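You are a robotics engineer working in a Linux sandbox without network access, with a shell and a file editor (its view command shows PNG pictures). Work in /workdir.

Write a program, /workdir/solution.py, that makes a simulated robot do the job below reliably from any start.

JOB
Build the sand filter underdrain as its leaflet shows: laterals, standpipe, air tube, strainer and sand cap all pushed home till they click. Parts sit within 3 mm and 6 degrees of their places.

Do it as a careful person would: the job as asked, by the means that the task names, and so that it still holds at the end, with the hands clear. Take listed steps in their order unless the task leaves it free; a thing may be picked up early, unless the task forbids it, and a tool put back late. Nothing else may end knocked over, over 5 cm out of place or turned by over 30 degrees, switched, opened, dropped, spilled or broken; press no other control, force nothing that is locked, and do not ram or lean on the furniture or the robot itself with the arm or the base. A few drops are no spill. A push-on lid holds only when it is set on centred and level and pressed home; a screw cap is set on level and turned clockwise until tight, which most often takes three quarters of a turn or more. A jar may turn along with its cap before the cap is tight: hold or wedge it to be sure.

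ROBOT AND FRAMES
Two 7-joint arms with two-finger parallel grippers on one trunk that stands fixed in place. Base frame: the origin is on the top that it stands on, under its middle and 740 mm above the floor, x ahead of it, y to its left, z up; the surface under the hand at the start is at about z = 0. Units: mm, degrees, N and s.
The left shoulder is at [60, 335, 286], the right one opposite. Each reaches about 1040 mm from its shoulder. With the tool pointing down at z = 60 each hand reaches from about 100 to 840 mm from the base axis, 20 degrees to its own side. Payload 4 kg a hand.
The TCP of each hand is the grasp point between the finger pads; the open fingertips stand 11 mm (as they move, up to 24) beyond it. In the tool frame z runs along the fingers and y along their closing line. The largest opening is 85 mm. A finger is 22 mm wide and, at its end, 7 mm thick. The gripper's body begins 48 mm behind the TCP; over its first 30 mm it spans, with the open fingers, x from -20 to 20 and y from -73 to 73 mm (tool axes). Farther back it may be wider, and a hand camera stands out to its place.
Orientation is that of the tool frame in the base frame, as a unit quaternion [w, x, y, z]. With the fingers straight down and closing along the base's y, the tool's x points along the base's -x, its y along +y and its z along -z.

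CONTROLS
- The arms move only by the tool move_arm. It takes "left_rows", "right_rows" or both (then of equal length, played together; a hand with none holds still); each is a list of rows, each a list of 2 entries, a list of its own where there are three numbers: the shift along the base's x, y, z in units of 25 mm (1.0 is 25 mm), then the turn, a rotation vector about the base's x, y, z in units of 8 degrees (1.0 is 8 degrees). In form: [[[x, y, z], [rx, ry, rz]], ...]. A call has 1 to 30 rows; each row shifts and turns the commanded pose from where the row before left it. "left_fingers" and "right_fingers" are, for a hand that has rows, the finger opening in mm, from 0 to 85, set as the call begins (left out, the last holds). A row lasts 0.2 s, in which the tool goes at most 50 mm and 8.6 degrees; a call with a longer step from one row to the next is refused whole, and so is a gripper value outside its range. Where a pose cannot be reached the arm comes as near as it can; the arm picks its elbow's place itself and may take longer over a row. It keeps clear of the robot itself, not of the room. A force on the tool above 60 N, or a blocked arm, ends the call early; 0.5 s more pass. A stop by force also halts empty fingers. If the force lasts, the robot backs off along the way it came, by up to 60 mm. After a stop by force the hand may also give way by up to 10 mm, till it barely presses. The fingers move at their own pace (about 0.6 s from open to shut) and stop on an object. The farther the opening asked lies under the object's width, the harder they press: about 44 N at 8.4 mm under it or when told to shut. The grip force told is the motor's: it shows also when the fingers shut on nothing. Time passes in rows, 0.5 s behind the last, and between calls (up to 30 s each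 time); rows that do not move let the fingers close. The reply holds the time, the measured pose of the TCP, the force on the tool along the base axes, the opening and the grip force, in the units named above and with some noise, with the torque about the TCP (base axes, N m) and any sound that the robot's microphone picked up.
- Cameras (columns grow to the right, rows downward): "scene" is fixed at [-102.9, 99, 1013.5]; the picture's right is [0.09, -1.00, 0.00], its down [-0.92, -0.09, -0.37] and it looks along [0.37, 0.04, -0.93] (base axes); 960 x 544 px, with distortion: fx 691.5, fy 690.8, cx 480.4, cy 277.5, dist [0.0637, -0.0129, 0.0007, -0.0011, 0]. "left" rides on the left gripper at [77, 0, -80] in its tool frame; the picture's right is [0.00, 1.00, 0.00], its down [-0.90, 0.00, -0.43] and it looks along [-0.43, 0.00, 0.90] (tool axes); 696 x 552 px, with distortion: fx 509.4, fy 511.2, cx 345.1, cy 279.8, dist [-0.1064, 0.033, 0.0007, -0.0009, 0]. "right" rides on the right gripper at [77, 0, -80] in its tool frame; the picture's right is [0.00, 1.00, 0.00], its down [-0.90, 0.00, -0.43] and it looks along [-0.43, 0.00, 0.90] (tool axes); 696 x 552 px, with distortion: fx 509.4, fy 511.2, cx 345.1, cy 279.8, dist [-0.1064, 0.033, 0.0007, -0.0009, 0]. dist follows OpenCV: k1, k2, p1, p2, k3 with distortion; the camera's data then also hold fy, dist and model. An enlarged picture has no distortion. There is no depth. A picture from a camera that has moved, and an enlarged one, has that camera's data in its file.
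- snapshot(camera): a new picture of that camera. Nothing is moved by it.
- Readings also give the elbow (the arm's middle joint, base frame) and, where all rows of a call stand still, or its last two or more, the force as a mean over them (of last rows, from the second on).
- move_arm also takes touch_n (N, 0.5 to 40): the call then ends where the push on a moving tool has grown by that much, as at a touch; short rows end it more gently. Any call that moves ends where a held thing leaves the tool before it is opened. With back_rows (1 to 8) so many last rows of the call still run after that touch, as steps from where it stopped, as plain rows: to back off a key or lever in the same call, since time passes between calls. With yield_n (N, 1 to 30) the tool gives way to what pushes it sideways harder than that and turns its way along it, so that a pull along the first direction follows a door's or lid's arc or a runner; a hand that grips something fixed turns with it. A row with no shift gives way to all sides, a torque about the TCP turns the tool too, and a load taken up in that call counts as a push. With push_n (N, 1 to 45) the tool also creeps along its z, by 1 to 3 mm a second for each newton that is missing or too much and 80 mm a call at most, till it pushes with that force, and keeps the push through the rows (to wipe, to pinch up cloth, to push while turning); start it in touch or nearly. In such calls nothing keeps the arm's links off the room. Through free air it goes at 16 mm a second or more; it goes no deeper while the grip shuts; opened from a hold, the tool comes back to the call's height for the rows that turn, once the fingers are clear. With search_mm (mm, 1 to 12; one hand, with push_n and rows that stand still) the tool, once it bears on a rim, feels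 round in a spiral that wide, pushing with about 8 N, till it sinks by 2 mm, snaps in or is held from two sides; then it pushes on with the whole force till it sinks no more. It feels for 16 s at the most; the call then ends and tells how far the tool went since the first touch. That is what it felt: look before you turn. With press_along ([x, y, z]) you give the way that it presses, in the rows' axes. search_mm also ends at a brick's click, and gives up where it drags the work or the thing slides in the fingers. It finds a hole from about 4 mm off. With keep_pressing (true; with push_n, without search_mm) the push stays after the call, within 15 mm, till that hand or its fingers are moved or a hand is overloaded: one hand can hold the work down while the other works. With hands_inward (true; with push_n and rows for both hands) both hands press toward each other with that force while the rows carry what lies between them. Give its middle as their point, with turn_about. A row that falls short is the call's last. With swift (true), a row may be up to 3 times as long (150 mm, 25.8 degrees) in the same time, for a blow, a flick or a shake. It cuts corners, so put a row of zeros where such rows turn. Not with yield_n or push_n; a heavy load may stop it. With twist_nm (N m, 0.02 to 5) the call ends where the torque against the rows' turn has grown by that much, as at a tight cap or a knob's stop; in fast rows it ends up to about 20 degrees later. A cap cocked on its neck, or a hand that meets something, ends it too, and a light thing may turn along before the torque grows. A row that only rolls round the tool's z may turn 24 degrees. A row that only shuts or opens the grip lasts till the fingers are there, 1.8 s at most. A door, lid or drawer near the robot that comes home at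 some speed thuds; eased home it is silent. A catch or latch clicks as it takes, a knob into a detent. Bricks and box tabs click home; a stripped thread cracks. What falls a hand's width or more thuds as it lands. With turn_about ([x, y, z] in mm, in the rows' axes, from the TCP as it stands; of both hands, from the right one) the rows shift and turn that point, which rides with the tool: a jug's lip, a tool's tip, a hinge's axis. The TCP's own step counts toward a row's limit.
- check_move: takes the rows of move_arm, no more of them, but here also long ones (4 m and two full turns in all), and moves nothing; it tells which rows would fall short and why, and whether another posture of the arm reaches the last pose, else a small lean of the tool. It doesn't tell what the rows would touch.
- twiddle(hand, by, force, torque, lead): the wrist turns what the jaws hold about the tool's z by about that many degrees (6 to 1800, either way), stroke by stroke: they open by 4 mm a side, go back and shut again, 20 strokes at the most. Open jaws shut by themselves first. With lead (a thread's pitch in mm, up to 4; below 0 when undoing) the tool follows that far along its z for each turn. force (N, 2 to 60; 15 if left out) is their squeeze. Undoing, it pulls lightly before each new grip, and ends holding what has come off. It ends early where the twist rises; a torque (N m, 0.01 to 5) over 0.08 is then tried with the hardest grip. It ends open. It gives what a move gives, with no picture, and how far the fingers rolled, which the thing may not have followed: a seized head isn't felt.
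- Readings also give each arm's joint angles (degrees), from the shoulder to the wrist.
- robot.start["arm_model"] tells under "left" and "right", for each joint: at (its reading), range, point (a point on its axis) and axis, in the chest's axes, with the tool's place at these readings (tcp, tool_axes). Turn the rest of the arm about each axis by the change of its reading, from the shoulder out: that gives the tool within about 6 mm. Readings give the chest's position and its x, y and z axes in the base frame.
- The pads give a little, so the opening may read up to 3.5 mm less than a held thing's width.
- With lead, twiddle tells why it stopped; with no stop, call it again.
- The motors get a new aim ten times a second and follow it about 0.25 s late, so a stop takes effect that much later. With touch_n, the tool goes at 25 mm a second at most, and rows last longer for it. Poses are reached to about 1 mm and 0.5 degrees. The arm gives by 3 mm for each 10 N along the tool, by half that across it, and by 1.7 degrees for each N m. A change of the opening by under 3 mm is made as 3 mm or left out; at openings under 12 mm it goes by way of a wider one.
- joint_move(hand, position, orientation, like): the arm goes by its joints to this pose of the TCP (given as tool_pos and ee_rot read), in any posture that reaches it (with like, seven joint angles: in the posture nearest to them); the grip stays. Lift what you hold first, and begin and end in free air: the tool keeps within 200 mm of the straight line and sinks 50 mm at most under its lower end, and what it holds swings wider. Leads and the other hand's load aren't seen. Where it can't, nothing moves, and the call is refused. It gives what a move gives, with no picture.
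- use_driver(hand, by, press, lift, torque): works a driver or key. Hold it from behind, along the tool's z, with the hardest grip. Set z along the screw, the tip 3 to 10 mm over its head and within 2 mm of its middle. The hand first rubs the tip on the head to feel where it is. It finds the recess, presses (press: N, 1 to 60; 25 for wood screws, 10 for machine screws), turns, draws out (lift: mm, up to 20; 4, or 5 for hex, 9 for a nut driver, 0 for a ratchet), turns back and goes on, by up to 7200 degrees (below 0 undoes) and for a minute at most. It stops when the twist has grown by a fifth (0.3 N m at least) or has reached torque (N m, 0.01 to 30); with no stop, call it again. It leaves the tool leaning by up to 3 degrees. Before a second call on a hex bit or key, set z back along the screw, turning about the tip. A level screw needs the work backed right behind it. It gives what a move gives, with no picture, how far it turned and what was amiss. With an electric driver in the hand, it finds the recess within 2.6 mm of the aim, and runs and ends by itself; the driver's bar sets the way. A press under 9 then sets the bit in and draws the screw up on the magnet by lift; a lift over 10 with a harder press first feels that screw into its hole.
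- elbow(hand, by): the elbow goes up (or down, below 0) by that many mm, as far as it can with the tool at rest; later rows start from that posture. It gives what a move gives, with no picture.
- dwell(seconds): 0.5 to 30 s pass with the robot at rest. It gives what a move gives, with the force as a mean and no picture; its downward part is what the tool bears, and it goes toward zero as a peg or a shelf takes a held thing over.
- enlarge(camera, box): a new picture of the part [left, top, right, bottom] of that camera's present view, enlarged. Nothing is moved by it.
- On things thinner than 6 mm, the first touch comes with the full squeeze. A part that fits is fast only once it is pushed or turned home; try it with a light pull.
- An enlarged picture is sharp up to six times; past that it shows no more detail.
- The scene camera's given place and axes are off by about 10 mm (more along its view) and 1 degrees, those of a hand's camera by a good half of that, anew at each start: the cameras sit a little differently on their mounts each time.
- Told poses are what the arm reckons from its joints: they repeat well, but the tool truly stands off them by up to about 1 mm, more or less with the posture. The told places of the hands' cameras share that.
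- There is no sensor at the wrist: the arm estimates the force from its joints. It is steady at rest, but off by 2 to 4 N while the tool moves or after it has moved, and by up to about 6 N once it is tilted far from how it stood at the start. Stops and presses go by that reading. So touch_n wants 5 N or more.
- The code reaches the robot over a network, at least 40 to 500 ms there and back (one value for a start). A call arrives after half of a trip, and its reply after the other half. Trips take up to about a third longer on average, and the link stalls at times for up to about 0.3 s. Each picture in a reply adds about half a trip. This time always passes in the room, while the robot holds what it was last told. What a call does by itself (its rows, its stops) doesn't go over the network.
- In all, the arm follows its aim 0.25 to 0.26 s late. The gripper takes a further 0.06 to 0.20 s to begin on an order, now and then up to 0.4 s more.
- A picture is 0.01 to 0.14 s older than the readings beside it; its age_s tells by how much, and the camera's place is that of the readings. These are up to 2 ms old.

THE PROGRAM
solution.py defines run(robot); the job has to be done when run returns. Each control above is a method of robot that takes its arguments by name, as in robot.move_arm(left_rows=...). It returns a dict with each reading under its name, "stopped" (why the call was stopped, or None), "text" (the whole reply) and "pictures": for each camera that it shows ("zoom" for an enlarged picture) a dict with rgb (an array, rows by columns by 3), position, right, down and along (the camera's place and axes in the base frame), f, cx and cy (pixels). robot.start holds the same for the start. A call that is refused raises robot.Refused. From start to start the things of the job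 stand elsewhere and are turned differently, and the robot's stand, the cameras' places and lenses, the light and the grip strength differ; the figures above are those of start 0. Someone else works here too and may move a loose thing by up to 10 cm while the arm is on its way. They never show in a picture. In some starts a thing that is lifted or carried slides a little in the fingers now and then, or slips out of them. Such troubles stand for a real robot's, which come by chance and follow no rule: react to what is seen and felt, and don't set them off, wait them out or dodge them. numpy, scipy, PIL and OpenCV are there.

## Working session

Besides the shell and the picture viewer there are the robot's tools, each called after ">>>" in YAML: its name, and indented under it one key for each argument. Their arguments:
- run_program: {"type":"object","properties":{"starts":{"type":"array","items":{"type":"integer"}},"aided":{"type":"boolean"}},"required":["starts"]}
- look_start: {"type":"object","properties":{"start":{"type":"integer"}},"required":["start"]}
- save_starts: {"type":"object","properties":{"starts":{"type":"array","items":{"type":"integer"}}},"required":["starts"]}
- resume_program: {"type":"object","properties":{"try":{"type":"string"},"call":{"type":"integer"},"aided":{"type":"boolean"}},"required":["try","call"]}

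Start 0 reads:
time_s: 0.0
left_tool_pos: [379.3, 499.8, 330.7]
left_ee_rot: [0.001, 0.001, 1.0, 0.001]
left_force: [0.0, 0.0, 0.0]
left_wrist_torque: [0.0, 0.0, 0.0]
left_width: 85.2
left_finger_force: 0.1
left_joint angles: [1.1, 7.4, 33.9, 95.2, -4.2, 78.5, -146.5]
left_elbow: [118.0, 335.0, 702.9]
right_tool_pos: [376.2, 7.2, 277.8]
right_ee_rot: [0.0, 0.0, 1.0, 0.0]
right_force: [0.0, 0.0, 0.0]
right_wrist_torque: [0.0, 0.0, 0.0]
right_width: 85.2
right_finger_force: 0.1
right_joint angles: [46.4, 22.4, -0.5, 83.8, 0.2, 73.8, 133.1]
right_elbow: [173.9, -218.0, 675.0]
chest position: [-0.1, 0.0, 285.7]
chest axes: [[1.0, -0.0004, 0.0], [0.0004, 1.0, 0.0], [0.0, 0.0, 1.0]]
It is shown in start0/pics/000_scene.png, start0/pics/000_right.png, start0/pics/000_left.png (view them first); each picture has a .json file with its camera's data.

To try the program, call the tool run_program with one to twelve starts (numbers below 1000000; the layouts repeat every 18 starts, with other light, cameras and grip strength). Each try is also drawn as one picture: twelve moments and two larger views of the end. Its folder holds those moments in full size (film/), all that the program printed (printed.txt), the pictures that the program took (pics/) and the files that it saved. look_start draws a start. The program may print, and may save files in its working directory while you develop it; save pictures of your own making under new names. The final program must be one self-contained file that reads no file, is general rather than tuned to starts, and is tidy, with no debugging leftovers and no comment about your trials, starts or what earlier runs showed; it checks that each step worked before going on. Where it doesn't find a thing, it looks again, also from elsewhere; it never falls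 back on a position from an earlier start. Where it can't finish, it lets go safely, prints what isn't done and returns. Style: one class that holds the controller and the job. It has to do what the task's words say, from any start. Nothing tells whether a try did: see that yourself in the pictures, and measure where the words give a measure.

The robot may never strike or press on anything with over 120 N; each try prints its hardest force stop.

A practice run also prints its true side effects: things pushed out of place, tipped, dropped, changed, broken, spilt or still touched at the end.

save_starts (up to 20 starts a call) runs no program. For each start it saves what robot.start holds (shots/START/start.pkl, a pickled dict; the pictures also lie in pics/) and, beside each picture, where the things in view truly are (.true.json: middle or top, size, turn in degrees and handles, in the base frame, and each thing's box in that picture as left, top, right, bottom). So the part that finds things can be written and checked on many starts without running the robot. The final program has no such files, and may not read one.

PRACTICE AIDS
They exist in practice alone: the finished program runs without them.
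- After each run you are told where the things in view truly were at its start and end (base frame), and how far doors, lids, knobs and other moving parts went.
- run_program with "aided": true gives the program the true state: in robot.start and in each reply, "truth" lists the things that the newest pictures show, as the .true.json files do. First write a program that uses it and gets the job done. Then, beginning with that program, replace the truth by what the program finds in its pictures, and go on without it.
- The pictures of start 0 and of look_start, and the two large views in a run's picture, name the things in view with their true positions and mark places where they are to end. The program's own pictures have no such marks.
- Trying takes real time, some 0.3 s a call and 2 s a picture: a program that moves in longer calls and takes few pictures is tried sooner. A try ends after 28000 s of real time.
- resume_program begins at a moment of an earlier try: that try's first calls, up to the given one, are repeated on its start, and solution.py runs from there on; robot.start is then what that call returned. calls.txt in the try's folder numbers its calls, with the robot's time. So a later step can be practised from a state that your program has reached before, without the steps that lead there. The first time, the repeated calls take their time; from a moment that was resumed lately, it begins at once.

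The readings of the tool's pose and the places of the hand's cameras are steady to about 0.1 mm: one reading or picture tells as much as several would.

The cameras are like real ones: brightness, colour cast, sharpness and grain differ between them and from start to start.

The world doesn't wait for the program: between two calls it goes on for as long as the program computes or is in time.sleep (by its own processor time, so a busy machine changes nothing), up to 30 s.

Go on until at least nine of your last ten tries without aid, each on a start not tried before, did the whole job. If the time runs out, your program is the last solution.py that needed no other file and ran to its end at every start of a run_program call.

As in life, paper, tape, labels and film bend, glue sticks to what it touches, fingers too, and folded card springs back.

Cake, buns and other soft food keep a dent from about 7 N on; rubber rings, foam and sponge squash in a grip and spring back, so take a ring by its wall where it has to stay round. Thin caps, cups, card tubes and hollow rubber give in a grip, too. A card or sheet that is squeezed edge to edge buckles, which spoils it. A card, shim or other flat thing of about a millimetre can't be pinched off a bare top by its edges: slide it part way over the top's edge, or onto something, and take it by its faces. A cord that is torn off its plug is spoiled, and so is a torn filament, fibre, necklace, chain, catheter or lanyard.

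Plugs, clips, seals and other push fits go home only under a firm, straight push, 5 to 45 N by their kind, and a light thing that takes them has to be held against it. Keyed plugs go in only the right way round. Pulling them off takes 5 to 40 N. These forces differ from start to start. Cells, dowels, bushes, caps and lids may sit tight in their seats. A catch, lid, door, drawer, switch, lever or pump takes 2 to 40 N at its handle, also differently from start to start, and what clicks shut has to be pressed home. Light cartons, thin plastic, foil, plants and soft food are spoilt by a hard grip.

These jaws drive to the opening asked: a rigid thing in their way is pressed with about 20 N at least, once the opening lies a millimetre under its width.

```bash
cd /workdir; ls -laR . | head -50; for f in start0/pics/*.json; do echo $f; cat $f; echo; done; nproc; free -g; python3 -c "import cv2, scipy, numpy; print(cv2.__version__, scipy.__version__, numpy.__version__)"
```

```text
.:
total 16
drwxr-xr-x  4 agent agent 4096 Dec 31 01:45 .
drwxr-xr-x 22 root  root  4096 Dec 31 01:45 ..
drwxr-xr-x  2 agent agent 4096 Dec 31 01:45 pics
drwxr-xr-x  3 agent agent 4096 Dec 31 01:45 start0

./pics:
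total 8
drwxr-xr-x 2 agent agent 4096 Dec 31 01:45 .
drwxr-xr-x 4 agent agent 4096 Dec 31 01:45 ..

./start0:
total 12
drwxr-xr-x 3 agent agent 4096 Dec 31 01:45 .
drwxr-xr-x 4 agent agent 4096 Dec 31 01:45 ..
drwxr-xr-x 2 agent agent 4096 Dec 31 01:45 pics

./start0/pics:
total 1764
drwxr-xr-x 2 agent agent   4096 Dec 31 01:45 .
drwxr-xr-x 3 agent agent   4096 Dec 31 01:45 ..
-rw-r--r-- 1 agent agent    270 Jan  1  1970 000_left.json
-rw-r--r-- 1 agent agent 519524 Jan  1  1970 000_left.png
-rw-r--r-- 1 agent agent    266 Jan  1  1970 000_right.json
-rw-r--r-- 1 agent agent 441514 Jan  1  1970 000_right.png
-rw-r--r-- 1 agent agent    274 Jan  1  1970 000_scene.json
-rw-r--r-- 1 agent agent 822442 Jan  1  1970 000_scene.png
start0/pics/000_left.json
{"position": [301.8, 498.9, 410.6], "right": [0.0005, 1.0, 0.0009], "down": [0.9027, -0.0008, 0.4303], "along": [0.4303, 0.0005, -0.9027], "f": 509.4, "cx": 345.1, "cy": 279.8, "fy": 511.2, "dist": [-0.1064, 0.033, 0.0007, -0.0009, 0], "model": "radial", "age_s": 0.031}
start0/pics/000_right.json
{"position": [300.1, 7.3, 357.5], "right": [0.0002, 1.0, 0.0004], "down": [0.903, -0.0004, 0.4297], "along": [0.4297, 0.0003, -0.903], "f": 509.4, "cx": 345.1, "cy": 279.8, "fy": 511.2, "dist": [-0.1064, 0.033, 0.0007, -0.0009, 0], "model": "radial", "age_s": 0.038}
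start0/pics/000_scene.json
{"position": [-102.9, 99.0, 1013.5], "right": [0.0941, -0.9956, 0.0], "down": [-0.9244, -0.0874, -0.3714], "along": [0.3697, 0.035, -0.9285], "f": 691.5, "cx": 480.4, "cy": 277.5, "fy": 690.8, "dist": [0.0637, -0.0129, 0.0007, -0.0011, 0], "model": "radial", "age_s": 0.047}
2
               total        used        free      shared  buff/cache   available
Mem:               3           0           3           0           0           3
Swap:              0           0           0
4.12.0 1.16.1 2.3.5
```

View /workdir/start0/pics/000_scene.png

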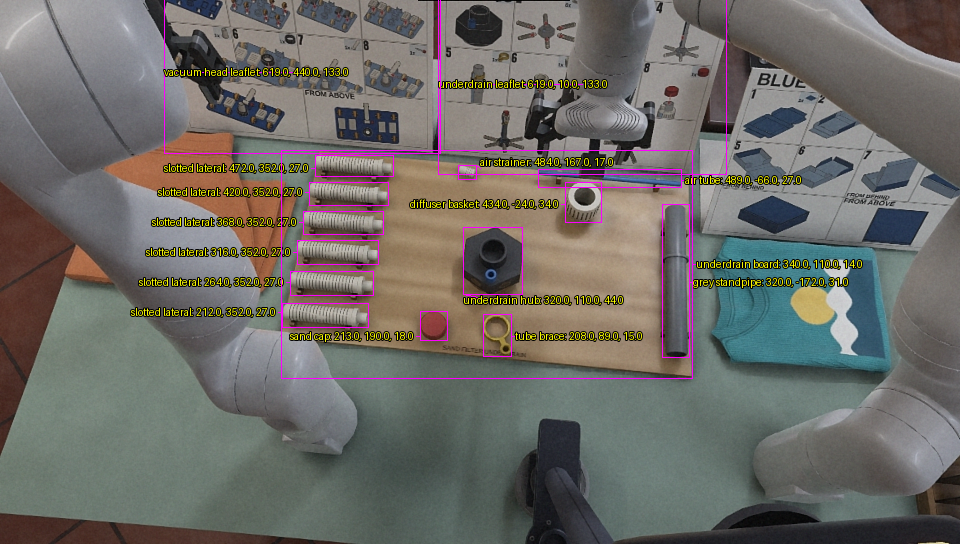

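View /workdir/start0/pics/000_right.png

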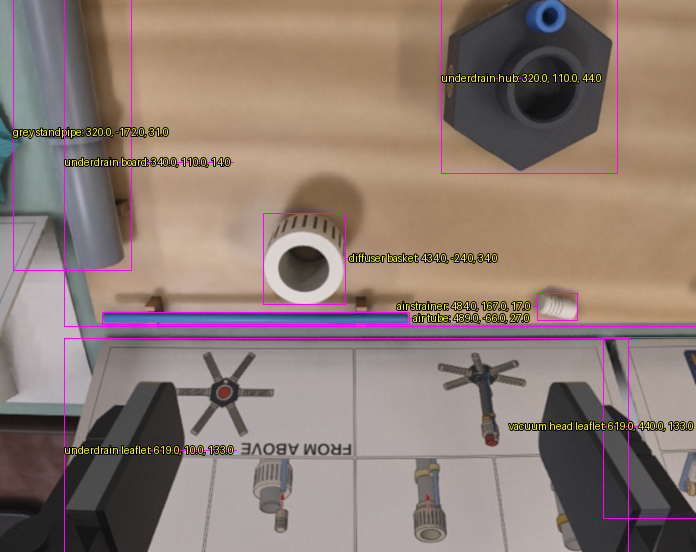

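View /workdir/start0/pics/000_left.png

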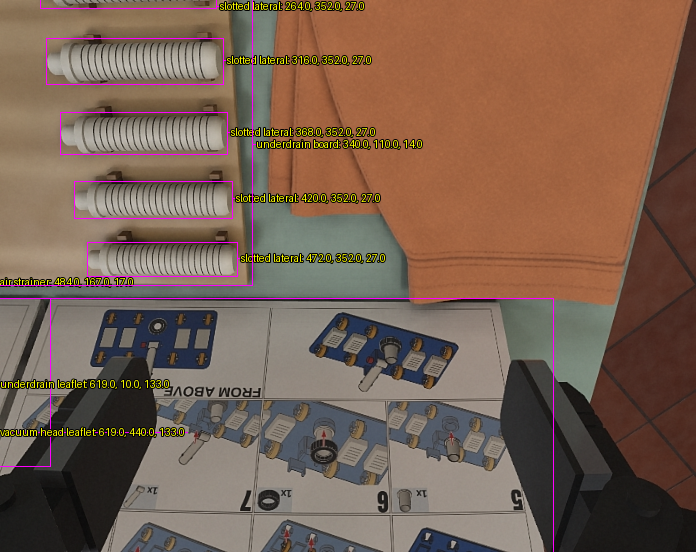

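>>> save_starts:
  starts: [0,1,2,3,4,5,6,7,8,9,10,11,12,13,14,15,16,17]

```text
shots/0: start.pkl, pics/000_scene.true.json, pics/000_right.true.json, pics/000_left.true.json
shots/1: start.pkl, pics/000_scene.true.json, pics/000_right.true.json, pics/000_left.true.json
shots/2: start.pkl, pics/000_scene.true.json, pics/000_right.true.json, pics/000_left.true.json
shots/3: start.pkl, pics/000_scene.true.json, pics/000_right.true.json, pics/000_left.true.json
shots/4: start.pkl, pics/000_scene.true.json, pics/000_right.true.json, pics/000_left.true.json
shots/5: start.pkl, pics/000_scene.true.json, pics/000_right.true.json, pics/000_left.true.json
shots/6: start.pkl, pics/000_scene.true.json, pics/000_right.true.json, pics/000_left.true.json
shots/7: start.pkl, pics/000_scene.true.json, pics/000_right.true.json, pics/000_left.true.json
shots/8: start.pkl, pics/000_scene.true.json, pics/000_right.true.json, pics/000_left.true.json
shots/9: start.pkl, pics/000_scene.true.json, pics/000_right.true.json, pics/000_left.true.json
shots/10: start.pkl, pics/000_scene.true.json, pics/000_right.true.json, pics/000_left.true.json
shots/11: start.pkl, pics/000_scene.true.json, pics/000_right.true.json, pics/000_left.true.json
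shots/12: start.pkl, pics/000_scene.true.json, pics/000_right.true.json, pics/000_left.true.json
shots/13: start.pkl, pics/000_scene.true.json, pics/000_right.true.json, pics/000_left.true.json
shots/14: start.pkl, pics/000_scene.true.json, pics/000_right.true.json, pics/000_left.true.json
shots/15: start.pkl, pics/000_scene.true.json, pics/000_right.true.json, pics/000_left.true.json
shots/16: start.pkl, pics/000_scene.true.json, pics/000_right.true.json, pics/000_left.true.json
shots/17: start.pkl, pics/000_scene.true.json, pics/000_right.true.json, pics/000_left.true.json
```

```bash
cd /workdir; ls shots/0 shots/0/pics; cat shots/0/pics/000_scene.true.json; python3 -c "
import pickle
s=pickle.load(open('shots/0/start.pkl','rb'))
for k,v in s.items():
    if k=='pictures':
        for c,p in v.items(): print(c,{a:(b if a!='rgb' else b.shape) for a,b in p.items()})
    else: print(k,':',v)
"
python3 -c "
from PIL import Image
for j in range(2):
    W=Image.new('RGB',(640*3,363*3))
    for i in range(9):
        W.paste(Image.open(f'shots/{j*9+i}/pics/000_scene.png').resize((640,363),Image.LANCZOS),((i%3)*640,(i//3)*363))
    W.save(f'pics/m{j}.png')
"
```

```text
shots/0:
pics
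start.pkl

shots/0/pics:
000_left.json
000_left.png
000_left.true.json
000_right.json
000_right.png
000_right.true.json
000_scene.json
000_scene.png
000_scene.true.json
{"time_s": 0.0, "things": [{"name": "tube brace", "centre": [208.0, 89.0, 15.0], "size": [41.0, 64.0, 12.0], "yaw": -62.0, "tilt": 0, "foot_top_z": [9.0, 21.0], "box": [483, 314, 511, 356]}, {"name": "diffuser basket", "centre": [434.0, -24.0, 34.0], "size": [53.0, 50.0, 50.0], "yaw": 149.0, "tilt": 0, "foot_top_z": [9.0, 59.0], "box": [565, 182, 601, 222]}, {"name": "slotted lateral", "centre": [212.0, 352.0, 27.0], "size": [28.0, 28.0, 124.0], "yaw": 0.0, "tilt": 90, "foot_top_z": [11.0, 43.0], "box": [282, 303, 368, 327]}, {"name": "slotted lateral", "centre": [264.0, 352.0, 27.0], "size": [28.0, 28.0, 124.0], "yaw": 0.0, "tilt": 90, "foot_top_z": [11.0, 43.0], "box": [290, 271, 373, 295]}, {"name": "slotted lateral", "centre": [316.0, 352.0, 27.0], "size": [28.0, 28.0, 124.0], "yaw": 0.0, "tilt": 90, "foot_top_z": [11.0, 43.0], "box": [297, 240, 378, 264]}, {"name": "slotted lateral", "centre": [368.0, 352.0, 27.0], "size": [28.0, 28.0, 124.0], "yaw": 0.0, "tilt": 90, "foot_top_z": [11.0, 43.0], "box": [303, 211, 383, 234]}, {"name": "slotted lateral", "centre": [420.0, 352.0, 27.0], "size": [28.0, 28.0, 124.0], "yaw": 0.0, "tilt": 90, "foot_top_z": [11.0, 43.0], "box": [309, 182, 388, 205]}, {"name": "slotted lateral", "centre": [472.0, 352.0, 27.0], "size": [28.0, 28.0, 124.0], "yaw": 0.0, "tilt": 90, "foot_top_z": [11.0, 43.0], "box": [315, 155, 393, 176]}, {"name": "grey standpipe", "centre": [320.0, -172.0, 31.0], "size": [39.0, 39.0, 240.0], "yaw": -90.0, "tilt": 90, "foot_top_z": [9.0, 53.0], "box": [662, 204, 689, 357]}, {"name": "air tube", "centre": [489.0, -66.0, 27.0], "size": [8.0, 8.0, 232.0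], "yaw": 180.0, "tilt": 90, "foot_top_z": [22.0, 32.0], "box": [538, 169, 681, 187]}, {"name": "air strainer", "centre": [484.0, 167.0, 17.0], "size": [16.0, 16.0, 26.0], "yaw": -103.0, "tilt": 90, "foot_top_z": [9.0, 25.0], "box": [458, 165, 476, 179]}, {"name": "sand cap", "centre": [213.0, 190.0, 18.0], "size": [40.0, 40.0, 18.0], "yaw": -81.0, "tilt": 0, "foot_top_z": [9.0, 27.0], "box": [420, 311, 447, 340]}, {"name": "underdrain hub", "centre": [320.0, 110.0, 44.0], "size": [88.0, 102.0, 70.0], "yaw": -90.0, "tilt": 0, "foot_top_z": [9.0, 79.0], "box": [463, 227, 522, 294]}, {"name": "underdrain board", "centre": [340.0, 110.0, 14.0], "size": [620.0, 330.0, 27.0], "yaw": -90.0, "tilt": 0, "foot_top_z": [0.0, 27.0], "box": [281, 150, 692, 378]}, {"name": "underdrain leaflet", "centre": [619.0, 10.0, 133.0], "size": [420.0, 193.0, 265.0], "yaw": -90.0, "tilt": 0, "foot_top_z": [0.0, 265.0], "box": [438, -2, 726, 174]}, {"name": "vacuum head leaflet", "centre": [619.0, 440.0, 133.0], "size": [420.0, 193.0, 265.0], "yaw": -90.0, "tilt": 0, "foot_top_z": [0.0, 265.0], "box": [164, -3, 440, 153]}]}stopped : None
text : time_s: 0.0
left_tool_pos: [379.3, 499.8, 330.7]
left_ee_rot: [0.001, 0.001, 1.0, 0.001]
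left_force: [0.0, 0.0, 0.0]
left_wrist_torque: [0.0, 0.0, 0.0]
left_width: 85.2
left_finger_force: 0.1
left_joint angles: [1.1, 7.4, 33.9, 95.2, -4.2, 78.5, -146.5]
left_elbow: [118.0, 335.0, 702.9]
right_tool_pos: [376.2, 7.2, 277.8]
right_ee_rot: [0.0, 0.0, 1.0, 0.0]
right_force: [0.0, 0.0, 0.0]
right_wrist_torque: [0.0, 0.0, 0.0]
right_width: 85.2
right_finger_force: 0.1
right_joint angles: [46.4, 22.4, -0.5, 83.8, 0.2, 73.8, 133.1]
right_elbow: [173.9, -218.0, 675.0]
chest position: [-0.1, 0.0, 285.7]
chest axes: [[1.0, -0.0004, 0.0], [0.0004, 1.0, 0.0], [0.0, 0.0, 1.0]]
time_s : 0.0
left_tool_pos : [379.3, 499.8, 330.7]
left_ee_rot : [0.001, 0.001, 1.0, 0.001]
left_force : [0.0, 0.0, 0.0]
left_wrist_torque : [0.0, 0.0, 0.0]
left_width : 85.2
left_finger_force : 0.1
left_joint angles : [1.1, 7.4, 33.9, 95.2, -4.2, 78.5, -146.5]
left_elbow : [118.0, 335.0, 702.9]
right_tool_pos : [376.2, 7.2, 277.8]
right_ee_rot : [0.0, 0.0, 1.0, 0.0]
right_force : [0.0, 0.0, 0.0]
right_wrist_torque : [0.0, 0.0, 0.0]
right_width : 85.2
right_finger_force : 0.1
right_joint angles : [46.4, 22.4, -0.5, 83.8, 0.2, 73.8, 133.1]
right_elbow : [173.9, -218.0, 675.0]
chest position : [-0.1, 0.0, 285.7]
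chest axes : [[1.0, -0.0004, 0.0], [0.0004, 1.0, 0.0], [0.0, 0.0, 1.0]]
scene {'position': array([-102.9,   99. , 1013.5]), 'right': array([ 0.0941, -0.9956,  0.    ]), 'down': array([-0.9244, -0.0874, -0.3714]), 'along': array([ 0.3697,  0.035 , -0.9285]), 'f': 691.5, 'cx': 480.4, 'cy': 277.5, 'fy': 690.8, 'dist': array([ 0.0637, -0.0129,  0.0007, -0.0011,  0.    ]), 'model': 'radial', 'age_s': 0.047, 'rgb': (544, 960, 3)}
right {'position': array([300.1,   7.3, 357.5]), 'right': array([2.e-04, 1.e+00, 4.e-04]), 'down': array([ 9.030e-01, -4.000e-04,  4.297e-01]), 'along': array([ 4.297e-01,  3.000e-04, -9.030e-01]), 'f': 509.4, 'cx': 345.1, 'cy': 279.8, 'fy': 511.2, 'dist': array([-0.1064,  0.033 ,  0.0007, -0.0009,  0.    ]), 'model': 'radial', 'age_s': 0.038, 'rgb': (552, 696, 3)}
left {'position': array([301.8, 498.9, 410.6]), 'right': array([5.e-04, 1.e+00, 9.e-04]), 'down': array([ 9.027e-01, -8.000e-04,  4.303e-01]), 'along': array([ 4.303e-01,  5.000e-04, -9.027e-01]), 'f': 509.4, 'cx': 345.1, 'cy': 279.8, 'fy': 511.2, 'dist': array([-0.1064,  0.033 ,  0.0007, -0.0009,  0.    ]), 'model': 'radial', 'age_s': 0.031, 'rgb': (552, 696, 3)}
arm_model : {'left': {'at': [1.05, 7.44, 33.91, 95.23, -4.22, 78.54, -146.5], 'range': [[-175.0, 175.0], [-126.0, 126.0], [-175.0, 175.0], [2.0, 145.0], [-175.0, 175.0], [-117.0, 117.0], [-175.0, 175.0]], 'point': [[60.0, 330.0, -128.3], [60.1, 335.4, 0.0], [87.5, 341.2, 208.6], [118.1, 335.4, 416.8], [292.0, 442.7, 375.2], [378.7, 499.9, 354.3], [379.0, 499.9, 186.8]], 'axis': [[0.0, 0.0, -1.0], [0.0183, 0.9998, 0.0], [0.1295, -0.0024, 0.9916], [-0.5379, 0.8399, 0.0722], [0.8177, 0.5407, -0.1974], [-0.5515, 0.8342, 0.0002], [0.001, 0.0009, -1.0]], 'slides': [False, False, False, False, False, False, False], 'tcp': [379.1, 500.0,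 44.8], 'tool_axes': [[-1.0, 0.0005, -0.001], [0.0005, 1.0, 0.0009], [0.001, 0.0009, -1.0]]}, 'right': {'at': [46.36, 22.4, -0.47, 83.77, 0.19, 73.79, 133.14], 'range': [[-175.0, 175.0], [-126.0, 126.0], [-175.0, 175.0], [2.0, 145.0], [-175.0, 175.0], [-117.0, 117.0], [-175.0, 175.0]], 'point': [[60.0, -330.0, -128.3], [63.9, -333.7, 0.0], [123.8, -280.1, 194.5], [174.5, -217.7, 389.1], [306.8, -67.3, 331.0], [376.3, 7.0, 301.5], [376.2, 7.2, 134.1]], 'axis': [[0.0, 0.0, 1.0], [-0.7237, 0.6902, 0.0], [-0.263, -0.2758, -0.9245], [-0.7289, 0.6846, 0.0031], [-0.6569, -0.7006, 0.2785], [-0.7295, 0.684, 0.0], [-0.0004, -0.0004, 1.0]], 'slides': [False, False, False, False, False, False, False], 'tcp': [376.3, 7.3, -8.0], 'tool_axes': [[-1.0, 0.0003, -0.0004], [0.0003, 1.0, 0.0004], [0.0004, 0.0004, -1.0]]}}
```

View /workdir/pics/m0.png

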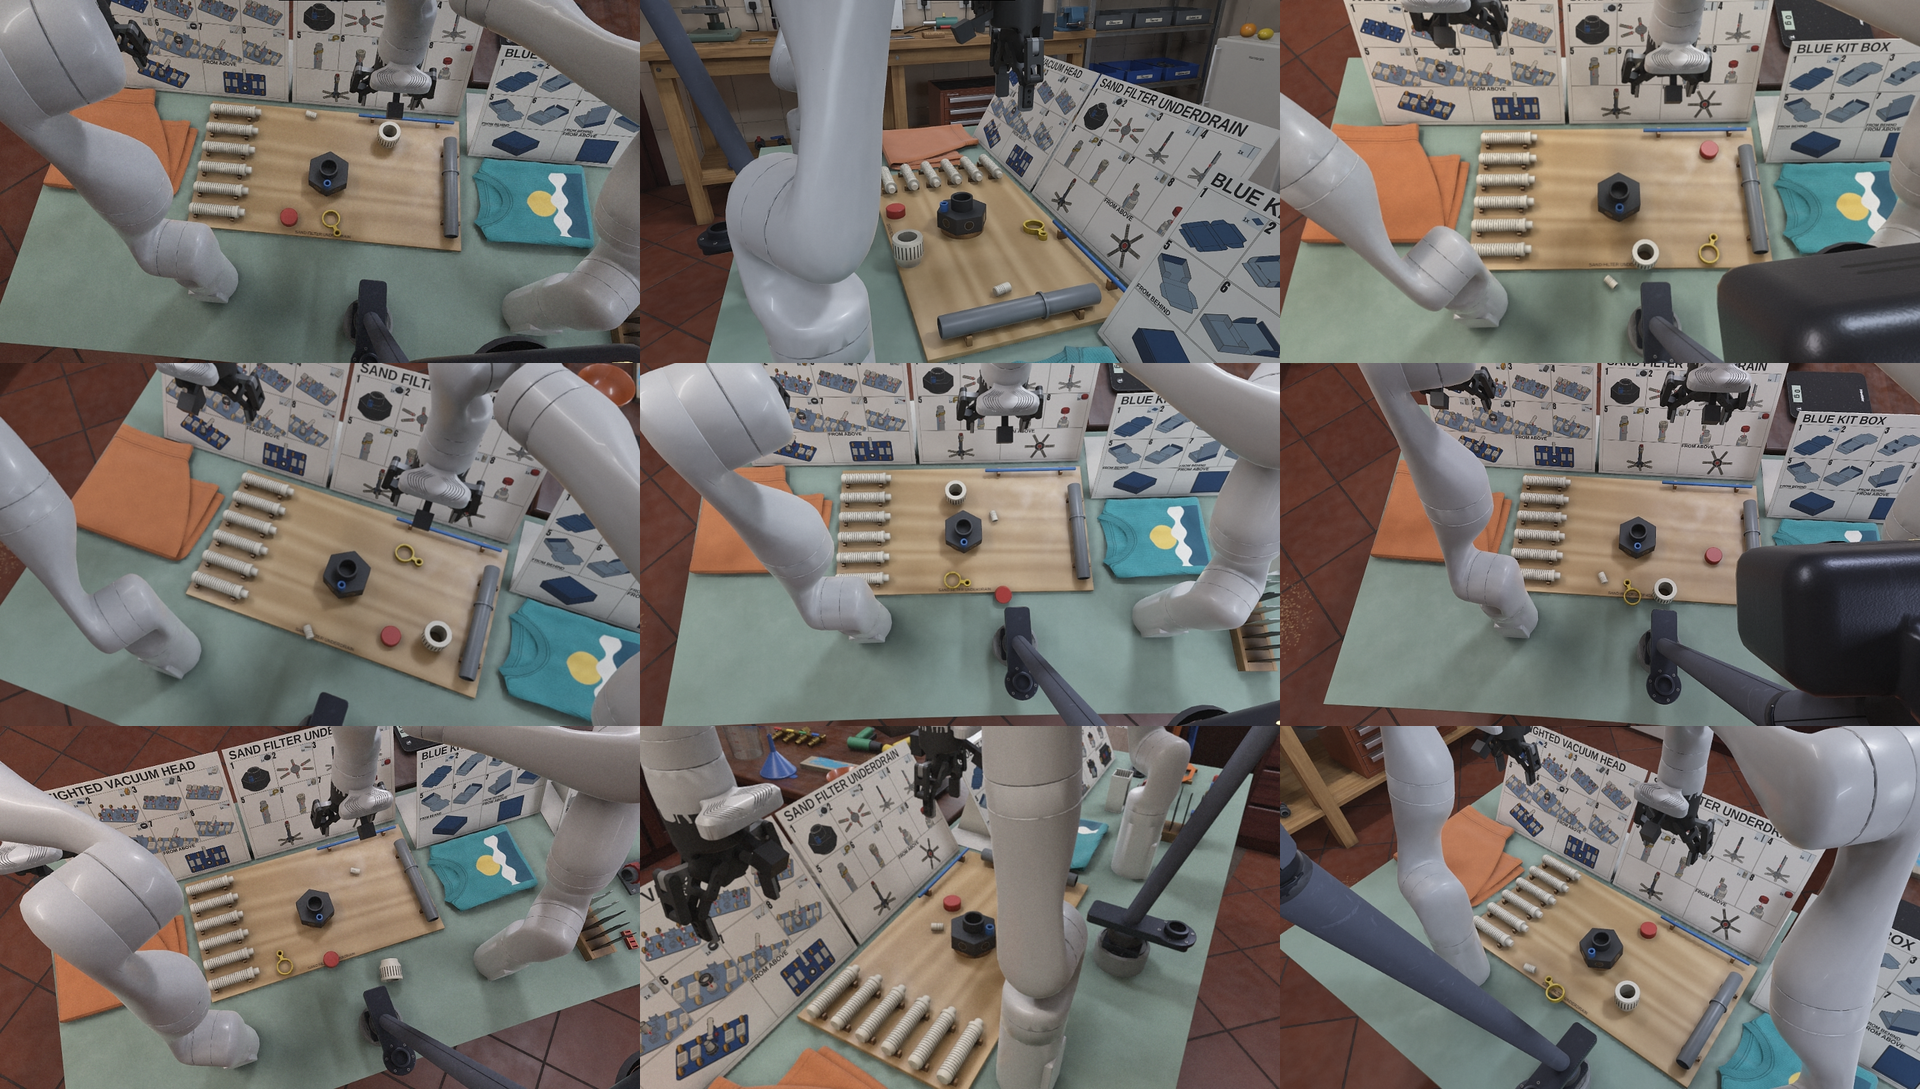

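View /workdir/pics/m1.png

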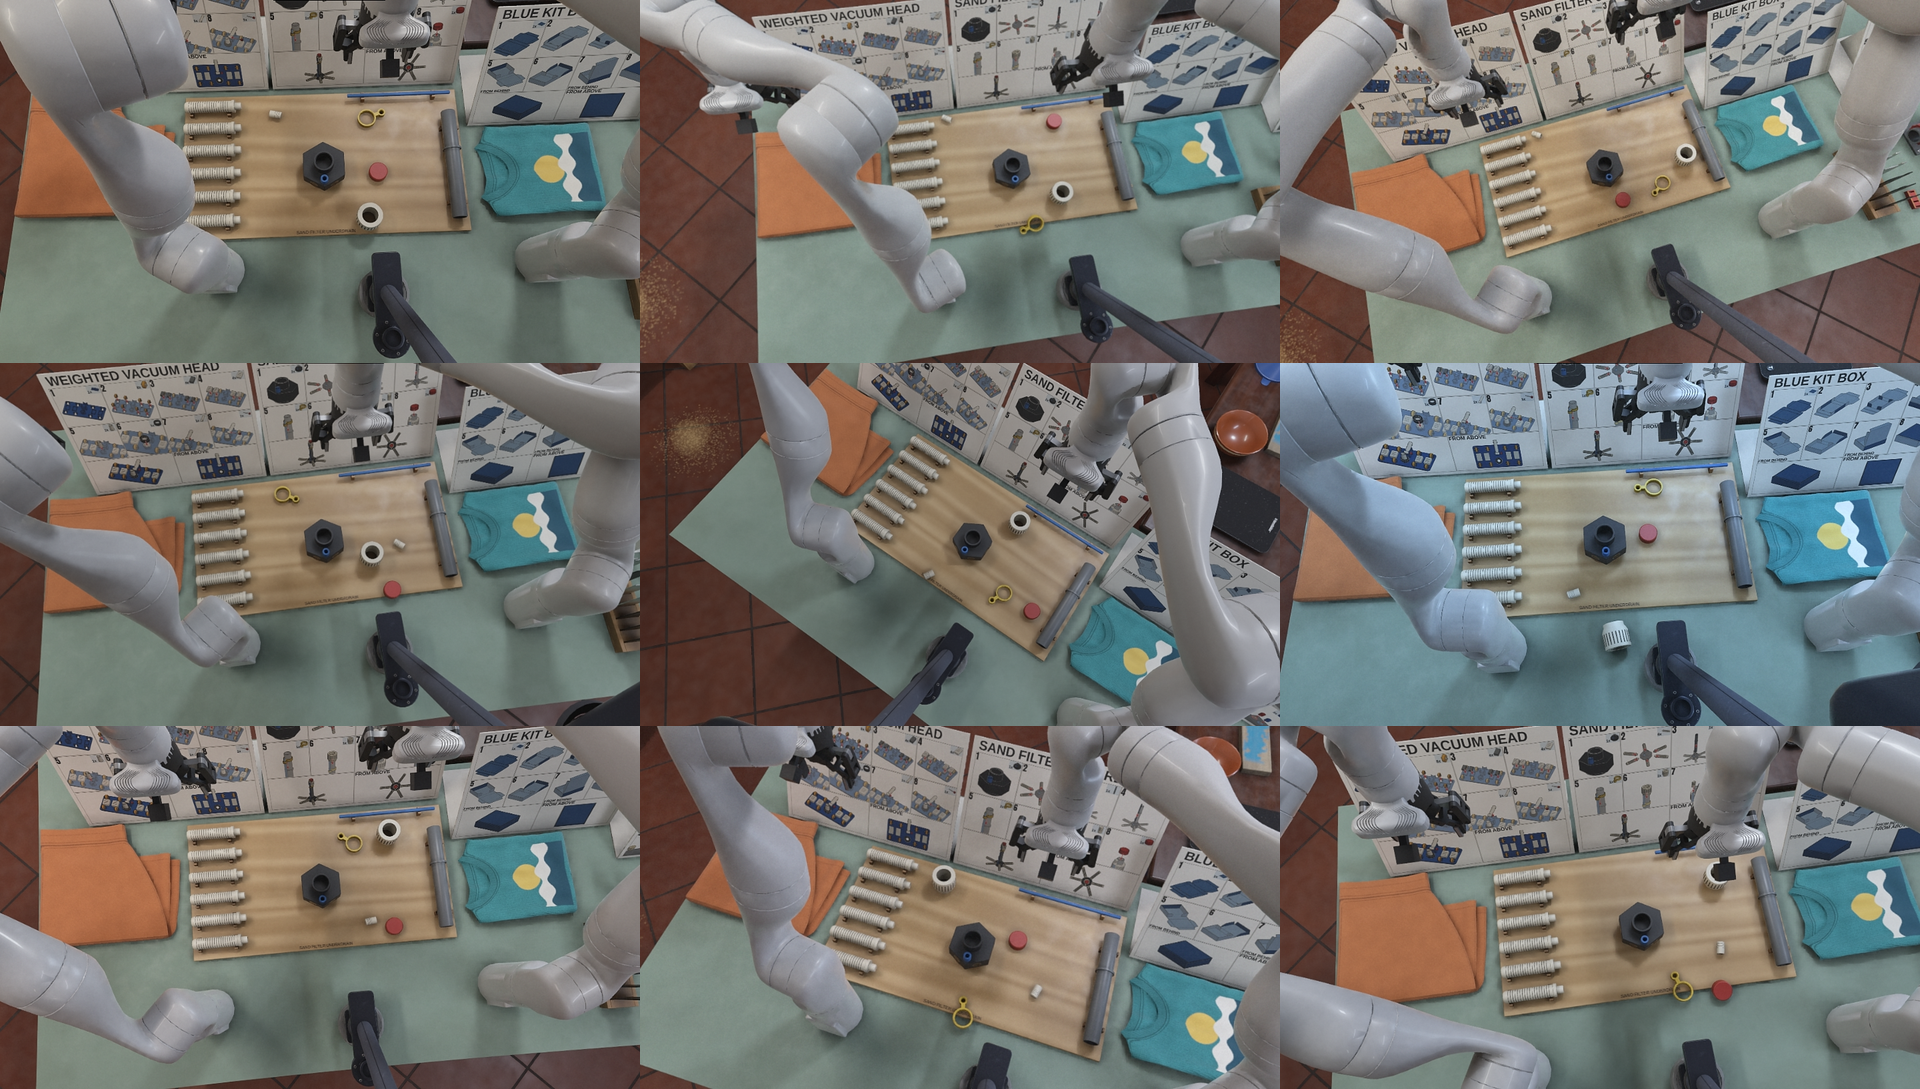

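```bash
cd /workdir; python3 -c "
import json,pickle
for i in range(18):
    T={}
    for c in ['scene','left','right']:
        for t in json.load(open(f'shots/{i}/pics/000_{c}.true.json'))['things']:
            T.setdefault(t['name'],[])
            k=(tuple(t['centre']),t['yaw'],t['tilt'])
            if k not in T[t['name']]: T[t['name']].append(k)
    s=pickle.load(open(f'shots/{i}/start.pkl','rb'))
    print(i,'L',s['left_tool_pos'],s['left_ee_rot'],'R',s['right_tool_pos'],s['right_ee_rot'],s['chest position'],s['pictures']['scene']['position'])
    for n in ['underdrain hub','tube brace','diffuser basket','air strainer','sand cap']:
        print('    ',n,T.get(n))
    if i in (1,7): print(T)
"
```

```text
0 L [379.3, 499.8, 330.7] [0.001, 0.001, 1.0, 0.001] R [376.2, 7.2, 277.8] [0.0, 0.0, 1.0, 0.0] [-0.1, 0.0, 285.7] [-102.9   99.  1013.5]
     underdrain hub [((320.0, 110.0, 44.0), -90.0, 0)]
     tube brace [((208.0, 89.0, 15.0), -62.0, 0)]
     diffuser basket [((434.0, -24.0, 34.0), 149.0, 0)]
     air strainer [((484.0, 167.0, 17.0), -103.0, 90)]
     sand cap [((213.0, 190.0, 18.0), -81.0, 0)]
1 L [455.3, 296.9, 354.9] [0.001, -0.001, 1.0, 0.0] R [374.0, -44.1, 293.2] [0.002, 0.0, 1.0, 0.0] [-0.1, -0.1, 285.8] [  73.9 -713.7  473.9]
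     underdrain hub [((320.0, 60.0, 44.0), -90.0, 0)]
     tube brace [((452.0, -2.0, 15.0), 3.0, 0)]
     diffuser basket [((197.0, -20.0, 34.0), -77.0, 0)]
     air strainer [((318.0, -154.0, 17.0), -168.0, 90)]
     sand cap [((205.0, 158.0, 18.0), 143.0, 0)]
{'tube brace': [((452.0, -2.0, 15.0), 3.0, 0)], 'diffuser basket': [((197.0, -20.0, 34.0), -77.0, 0)], 'slotted lateral': [((212.0, 302.0, 27.0), 0.0, 90), ((264.0, 302.0, 27.0), 0.0, 90), ((316.0, 302.0, 27.0), 0.0, 90), ((368.0, 302.0, 27.0), 0.0, 90), ((420.0, 302.0, 27.0), 0.0, 90), ((472.0, 302.0, 27.0), 0.0, 90)], 'grey standpipe': [((320.0, -222.0, 31.0), -90.0, 90)], 'air tube': [((489.0, -116.0, 27.0), -180.0, 90)], 'air strainer': [((318.0, -154.0, 17.0), -168.0, 90)], 'sand cap': [((205.0, 158.0, 18.0), 143.0, 0)], 'underdrain hub': [((320.0, 60.0, 44.0), -90.0, 0)], 'underdrain board': [((340.0, 60.0, 14.0), -90.0, 0)], 'underdrain leaflet': [((619.0, -40.0, 133.0), -90.0, 0)], 'vacuum head leaflet': [((619.0, 390.0, 133.0), -90.0, 0)]}
2 L [439.6, 319.8, 325.1] [0.0, 0.0, 1.0, 0.0] R [375.8, -13.6, 269.9] [0.0, 0.001, 1.0, 0.002] [0.1, 0.1, 285.9] [-139.8   88.9  985.6]
     underdrain hub [((270.0, 60.0, 44.0), -90.0, 0)]
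     tube brace [((163.0, -125.0, 15.0), 69.0, 0)]
     diffuser basket [((144.0, 11.0, 34.0), -167.0, 0)]
     air strainer [((98.0, 80.0, 8.0), 135.0, 90)]
     sand cap [((391.0, -145.0, 18.0), 54.0, 0)]
3 L [431.9, 329.8, 322.2] [0.0, 0.0, 1.0, 0.0] R [373.6, -43.7, 301.0] [0.0, 0.0, 1.0, 0.0] [-0.1, 0.2, 285.9] [-44.9 -22.7 979.4]
     underdrain hub [((320.0, 60.0, 44.0), -90.0, 0)]
     tube brace [((414.0, -52.0, 15.0), -17.0, 0)]
     diffuser basket [((257.0, -147.0, 34.0), 69.0, 0)]
     air strainer [((184.0, 95.0, 17.0), -140.0, 90)]
     sand cap [((232.0, -64.0, 18.0), 40.0, 0)]Traceback (most recent call last):
  File "<string>", line 8, in <module>
    k=(tuple(t['centre']),t['yaw'],t['tilt'])
                          ~^^^^^^^
KeyError: 'yaw'
```

>>> look_start:
  start: 1

```text
time_s: 0.0
left_tool_pos: [455.3, 296.9, 354.9]
left_ee_rot: [0.001, -0.001, 1.0, 0.0]
left_force: [0.0, 0.0, 0.0]
left_wrist_torque: [0.0, 0.0, 0.0]
left_width: 85.3
left_finger_force: 0.0
left_joint angles: [-42.9, 26.6, -74.8, 83.1, 25.6, 89.3, 149.5]
left_elbow: [187.1, 462.0, 665.0]
right_tool_pos: [374.0, -44.1, 293.2]
right_ee_rot: [0.002, 0.0, 1.0, 0.0]
right_force: [0.0, 0.0, 0.0]
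right_wrist_torque: [0.0, 0.0, 0.0]
right_width: 85.3
right_finger_force: 0.2
right_joint angles: [36.9, 17.1, -7.1, 88.9, 2.3, 74.0, 135.6]
right_elbow: [162.1, -260.1, 687.8]
chest position: [-0.1, -0.1, 285.8]
chest axes: [[1.0, 0.0, 0.0], [0.0, 1.0, 0.0], [0.0, 0.0, 1.0]]
pictures: runs/002_start1/pics/000_scene.png, runs/002_start1/pics/000_right.png, runs/002_start1/pics/000_left.png
```

```bash
cd /workdir; python3 -c "
import json,pickle
for i in range(18):
    T={}
    for c in ['scene','left','right']:
        for t in json.load(open(f'shots/{i}/pics/000_{c}.true.json'))['things']:
            T.setdefault(t['name'],[])
            k=(tuple(t.get('centre',[])),t.get('yaw'),t.get('tilt'))
            if k not in T[t['name']]: T[t['name']].append(k)
    s=pickle.load(open(f'shots/{i}/start.pkl','rb'))
    print(i,'L',s['left_tool_pos'],s['left_ee_rot'],'R',s['right_tool_pos'],s['right_ee_rot'],s['pictures']['scene']['position'])
    print('   ',*[(n.split()[-1],T.get(n)) for n in ['underdrain hub','tube brace','diffuser basket','air strainer','sand cap']])
    o=[n for n in T if n not in ['underdrain hub','tube brace','diffuser basket','air strainer','sand cap','slotted lateral','grey standpipe','air tube','underdrain board','underdrain leaflet','vacuum head leaflet']]
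    if o: print([(n,T[n]) for n in o])
" | sed 's/\.0//g'
```

```text
0 L [379.3, 499.8, 330.7] [001, 001, 1, 001] R [376.2, 7.2, 277.8] [0, 0, 1, 0] [-102.9   99.  1013.5]
    ('hub', [((320, 110, 44), -90, 0)]) ('brace', [((208, 89, 15), -62, 0)]) ('basket', [((434, -24, 34), 149, 0)]) ('strainer', [((484, 167, 17), -103, 90)]) ('cap', [((213, 190, 18), -81, 0)])
1 L [455.3, 296.9, 354.9] [001, -001, 1, 0] R [374, -44.1, 293.2] [002, 0, 1, 0] [  73.9 -713.7  473.9]
    ('hub', [((320, 60, 44), -90, 0)]) ('brace', [((452, -2, 15), 3, 0)]) ('basket', [((197, -20, 34), -77, 0)]) ('strainer', [((318, -154, 17), -168, 90)]) ('cap', [((205, 158, 18), 143, 0)])
2 L [439.6, 319.8, 325.1] [0, 0, 1, 0] R [375.8, -13.6, 269.9] [0, 001, 1, 002] [-139.8   88.9  985.6]
    ('hub', [((270, 60, 44), -90, 0)]) ('brace', [((163, -125, 15), 69, 0)]) ('basket', [((144, 11, 34), -167, 0)]) ('strainer', [((98, 80, 8), 135, 90)]) ('cap', [((391, -145, 18), 54, 0)])
3 L [431.9, 329.8, 322.2] [0, 0, 1, 0] R [373.6, -43.7, 301] [0, 0, 1, 0] [-44.9 -22.7 979.4]
    ('hub', [((320, 60, 44), -90, 0)]) ('brace', [((414, -52, 15), -17, 0)]) ('basket', [((257, -147, 34), 69, 0)]) ('strainer', [((184, 95, 17), -140, 90)]) ('cap', [((232, -64, 18), 40, 0)])
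4 L [417.9, 496.9, 310.2] [0, 0, 1, -001] R [373.2, 48.7, 337.1] [0, 001, 1, 001] [ -70.5  122.1 1046.2]
    ('hub', [((270, 110, 44), -90, 0)]) ('brace', [((153, 127, 15), -12, 0)]) ('basket', [((372, 127, 34), -105, 0)]) ('strainer', [((317, 33, 17), 19, 90)]) ('cap', [((118, 19, 16), 71, 22)])
[('orange swim shorts', [((310, 623, 9), None, None)])]
5 L [440.7, 445.7, 283.9] [-001, 001, 1, 0] R [375.2, -25, 361] [0, 0, 1, 0] [-172.6  117.7 1016.4]
    ('hub', [((270, 60, 44), -90, 0)]) ('brace', [((136, 70, 15), 112, 0)]) ('basket', [((136, -8, 34), 103, 0)]) ('strainer', [((167, 138, 17), -153, 90)]) ('cap', [((242, -129, 18), 66, 0)])
[('orange swim shorts', [((310, 573, 9), None, None)])]
6 L [410.3, 473.3, 358.9] [001, 0, 1, 0] R [375.2, -26.8, 316.1] [0, 0, 1, 0] [ -40.8  182.1 1042.3]
    ('hub', [((320, 60, 44), -90, 0)]) ('brace', [((215, 178, 15), 94, 0)]) ('basket', [((112, -70, 25), -103, 90)]) ('strainer', [((398, -79, 17), 151, 90)]) ('cap', [((184, 61, 18), 114, 0)])
7 L [392.4, 486.8, 319.2] [001, 0, 1, 0] R [373, 44.8, 274.1] [0, 0, 1, 0] [-71.7 780.  717.3]
    ('hub', [((270, 110, 44), -90, 0)]) ('brace', None) ('basket', None) ('strainer', [((356, 108, 17), -152, 90)]) ('cap', [((368, 24, 18), -35, 0)])
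[('orange swim shorts', [((310, 623, 9), None, None)])]
8 L [420.2, 465.4, 275.9] [0, 0, 1, 0] R [375, 30.1, 314.7] [0, 001, 1, 0] [-204.5 -230.4  901.6]
    ('hub', [((270, 110, 44), -90, 0)]) ('brace', [((134, 142, 15), 154, 0)]) ('basket', [((204, -6, 34), 113, 0)]) ('strainer', [((142, 217, 17), -77, 90)]) ('cap', [((391, 56, 18), -26, 0)])
[('orange swim shorts', [((310, 623, 9), None, None)])]
9 L [441.4, 410, 310.2] [0, 0, 1, 0] R [376.1, 19.3, 306.1] [0, 001, 1, 0] [ -34.2  125.5 1005.1]
    ('hub', [((270, 110, 44), -90, 0)]) ('brace', [((391, -4, 15), 20, 0)]) ('basket', [((156, 19, 34), -25, 0)]) ('strainer', [((403, 214, 17), -103, 90)]) ('cap', [((259, -9, 18), 110, 0)])
10 L [438.6, 611.7, 299.8] [0, 0, 1, -001] R [376, 0.6, 358.4] [0, 0, 1, 001] [  19.7  311.5 1107.3]
    ('hub', [((320, 110, 44), -90, 0)]) ('brace', [((171, 81, 14), -154, 28)]) ('basket', [((238, -4, 34), 106, 0)]) ('strainer', [((490, 254, 17), 91, 90)]) ('cap', [((441, -32, 18), -161, 0)])
[('orange swim shorts', [((360, 623, 9), None, None)])]
11 L [452.1, 301.7, 277.4] [001, 0, 1, 0] R [455.8, -61.3, 371.3] [001, 001, 1, 001] [  -1.3  167.9 1006.6]
    ('hub', [((320, 60, 44), -90, 0)]) ('brace', [((233, -68, 15), -146, 0)]) ('basket', [((289, -156, 34), 10, 0)]) ('strainer', [((479, 209, 17), 53, 90)]) ('cap', [((227, 39, 18), -117, 0)])
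12 L [410, 631.4, 290.5] [0, 002, 1, 001] R [373.2, 47.2, 303] [0, 0, 1, 0] [ -57.6  153.  1077.8]
    ('hub', [((270, 110, 44), -90, 0)]) ('brace', [((405, 184, 15), -29, 0)]) ('basket', [((222, 4, 34), 171, 0)]) ('strainer', [((245, -69, 17), 51, 90)]) ('cap', [((137, -33, 18), -9, 0)])
[('orange swim shorts', [((310, 623, 9), None, None)])]
13 L [456.5, 629.9, 295] [0, 0, 1, 001] R [376.2, -13, 367.1] [0, 0, 1, 0] [   1.5  -27.4 1068.2]
    ('hub', [((270, 110, 44), -90, 0)]) ('brace', [((198, -24, 15), -115, 0)]) ('basket', [((381, 38, 34), 117, 0)]) ('strainer', [((140, 155, 17), 150, 90)]) ('cap', [((210, -111, 18), 85, 0)])
[('orange swim shorts', [((310, 623, 9), None, None)])]
14 L [432.5, 441.1, 376.2] [001, 001, 1, -001] R [376.2, 13.6, 291.1] [0, 0, 1, 0] [-101.8  137.9  996.7]
    ('hub', [((270, 110, 44), -90, 0)]) ('brace', [((399, 2, 15), 179, 0)]) ('basket', [((67, 101, 25), -81, 90)]) ('strainer', [((162, 183, 17), 106, 90)]) ('cap', [((286, 14, 18), 8, 0)])
15 L [454.5, 298.3, 311.8] [001, 0, 1, 0] R [452.2, -82, 351.7] [0, 0, 1, 0] [ 113.2   90.5 1028.8]
    ('hub', [((320, 60, 44), -90, 0)]) ('brace', [((429, -20, 15), 145, 0)]) ('basket', [((435, -111, 34), 79, 0)]) ('strainer', [((230, -50, 17), 96, 90)]) ('cap', [((213, -103, 18), -30, 0)])
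16 L [427.7, 458.6, 268.5] [001, 0, 1, -001] R [376.5, 6.6, 270.9] [0, 001, 1, 0] [-103.4   34.  1024.4]
    ('hub', [((270, 110, 44), -90, 0)]) ('brace', [((133, 86, 15), 106, 0)]) ('basket', [((404, 219, 34), 24, 0)]) ('strainer', [((221, -46, 17), 164, 90)]) ('cap', [((320, 20, 18), 55, 0)])
17 L [445, 399.9, 335.2] [001, -001, 1, -001] R [374.7, -33.4, 292.4] [0, 0, 1, 001] [  60.1  158.6 1051.6]
    ('hub', [((320, 60, 44), -90, 0)]) ('brace', [((187, -3, 15), 109, 0)]) ('basket', [((410, -121, 34), -94, 0)]) ('strainer', [((255, -103, 17), -11, 90)]) ('cap', [((167, -88, 16), -137, 21)])
```

View /workdir/runs/002_start1/pics/000_scene.png

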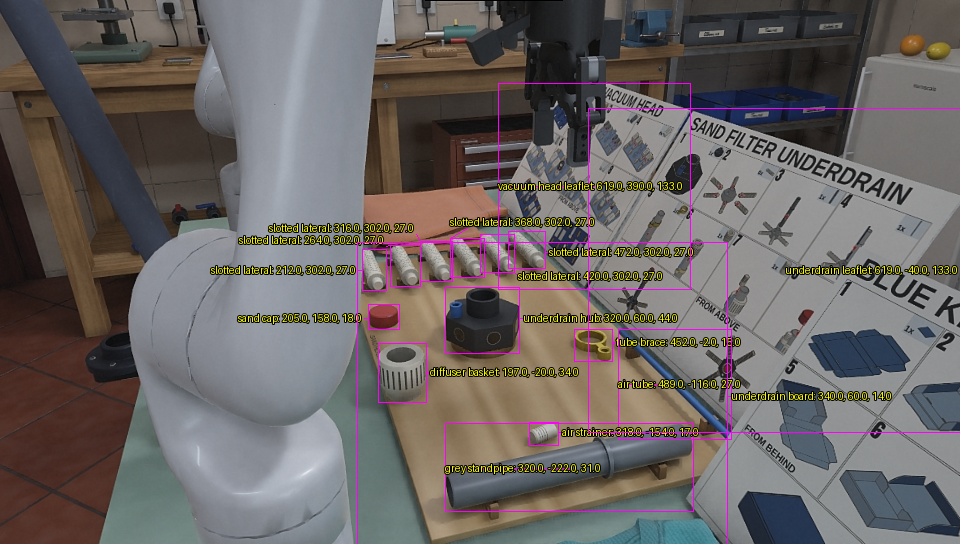

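```bash
cd /workdir; mkdir -p dev; cat > dev/base.py <<'EOF'
import numpy as np, cv2, os, math
from scipy.spatial.transform import Rotation as Rot
np.set_printoptions(precision=2, suppress=True, linewidth=160)
DOWN = np.array([[-1.,0,0],[0,1,0],[0,0,-1]])
def rot(ax, deg):
    a = {'x':(1,0,0),'y':(0,1,0),'z':(0,0,1)}.get(ax, ax) if isinstance(ax,str) else ax
    a = np.array(a,float); a/=np.linalg.norm(a)
    return Rot.from_rotvec(a*np.radians(deg)).as_matrix()
def q2m(q): return Rot.from_quat([q[1],q[2],q[3],q[0]]).as_matrix()
def m2q(m):
    q=Rot.from_matrix(m).as_quat(); return [float(q[3]),float(q[0]),float(q[1]),float(q[2])]
class B:
    def __init__(s, robot):
        s.r=robot; s.last=robot.start
    def pose(s,h):
        return np.array(s.last[h+'_tool_pos'],float), q2m(s.last[h+'_ee_rot'])
    def go(s,h,p,R=None,f=None,step=30,dstep=8,**kw):
        p0,R0=s.pose(h)
        if R is None: R=R0
        d=np.array(p,float)-p0; w=Rot.from_matrix(R@R0.T).as_rotvec(degrees=True)
        n=max(1,int(math.ceil(max(np.linalg.norm(d)/step,np.linalg.norm(w)/dstep))))
        row=[(d/n/25).tolist(),(w/n/8).tolist()]
        while n>0:
            k=min(n,30); n-=k
            a={h+'_rows':[row]*k}
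            if f is not None: a[h+'_fingers']=f
            s.last=s.r.move_arm(**a,**kw)
            if s.last['stopped']: print('STOP',s.last['stopped']); break
        return s.last
    def save(s,name,pic):
        cv2.imwrite(name+'.png',pic['rgb'][:,:,::-1])
EOF
cat > solution.py <<'EOF'
import sys, os
sys.path.insert(0,'/workdir/dev')
print(os.getcwd(), os.path.exists('/workdir/dev/base.py'))
from base import *
def run(robot):
    b=B(robot)
    r=b.go('right',[390,10,300],rot('y',-25)@DOWN)
    print(r['text']); print(r.keys(), r['pictures'].keys())
    r=robot.snapshot(camera='right'); print(r['text'], r.keys())
    r=b.go('right',[330,10,330],rot('y',-45)@DOWN)
    r=robot.snapshot(camera='right')
    r=robot.enlarge(camera='right',box=[100,50,400,300]); print(r['text'], {k:v for k,v in r['pictures']['zoom'].items() if k!='rgb'}, r['pictures']['zoom']['rgb'].shape)
EOF
```

```text
(no output)
```

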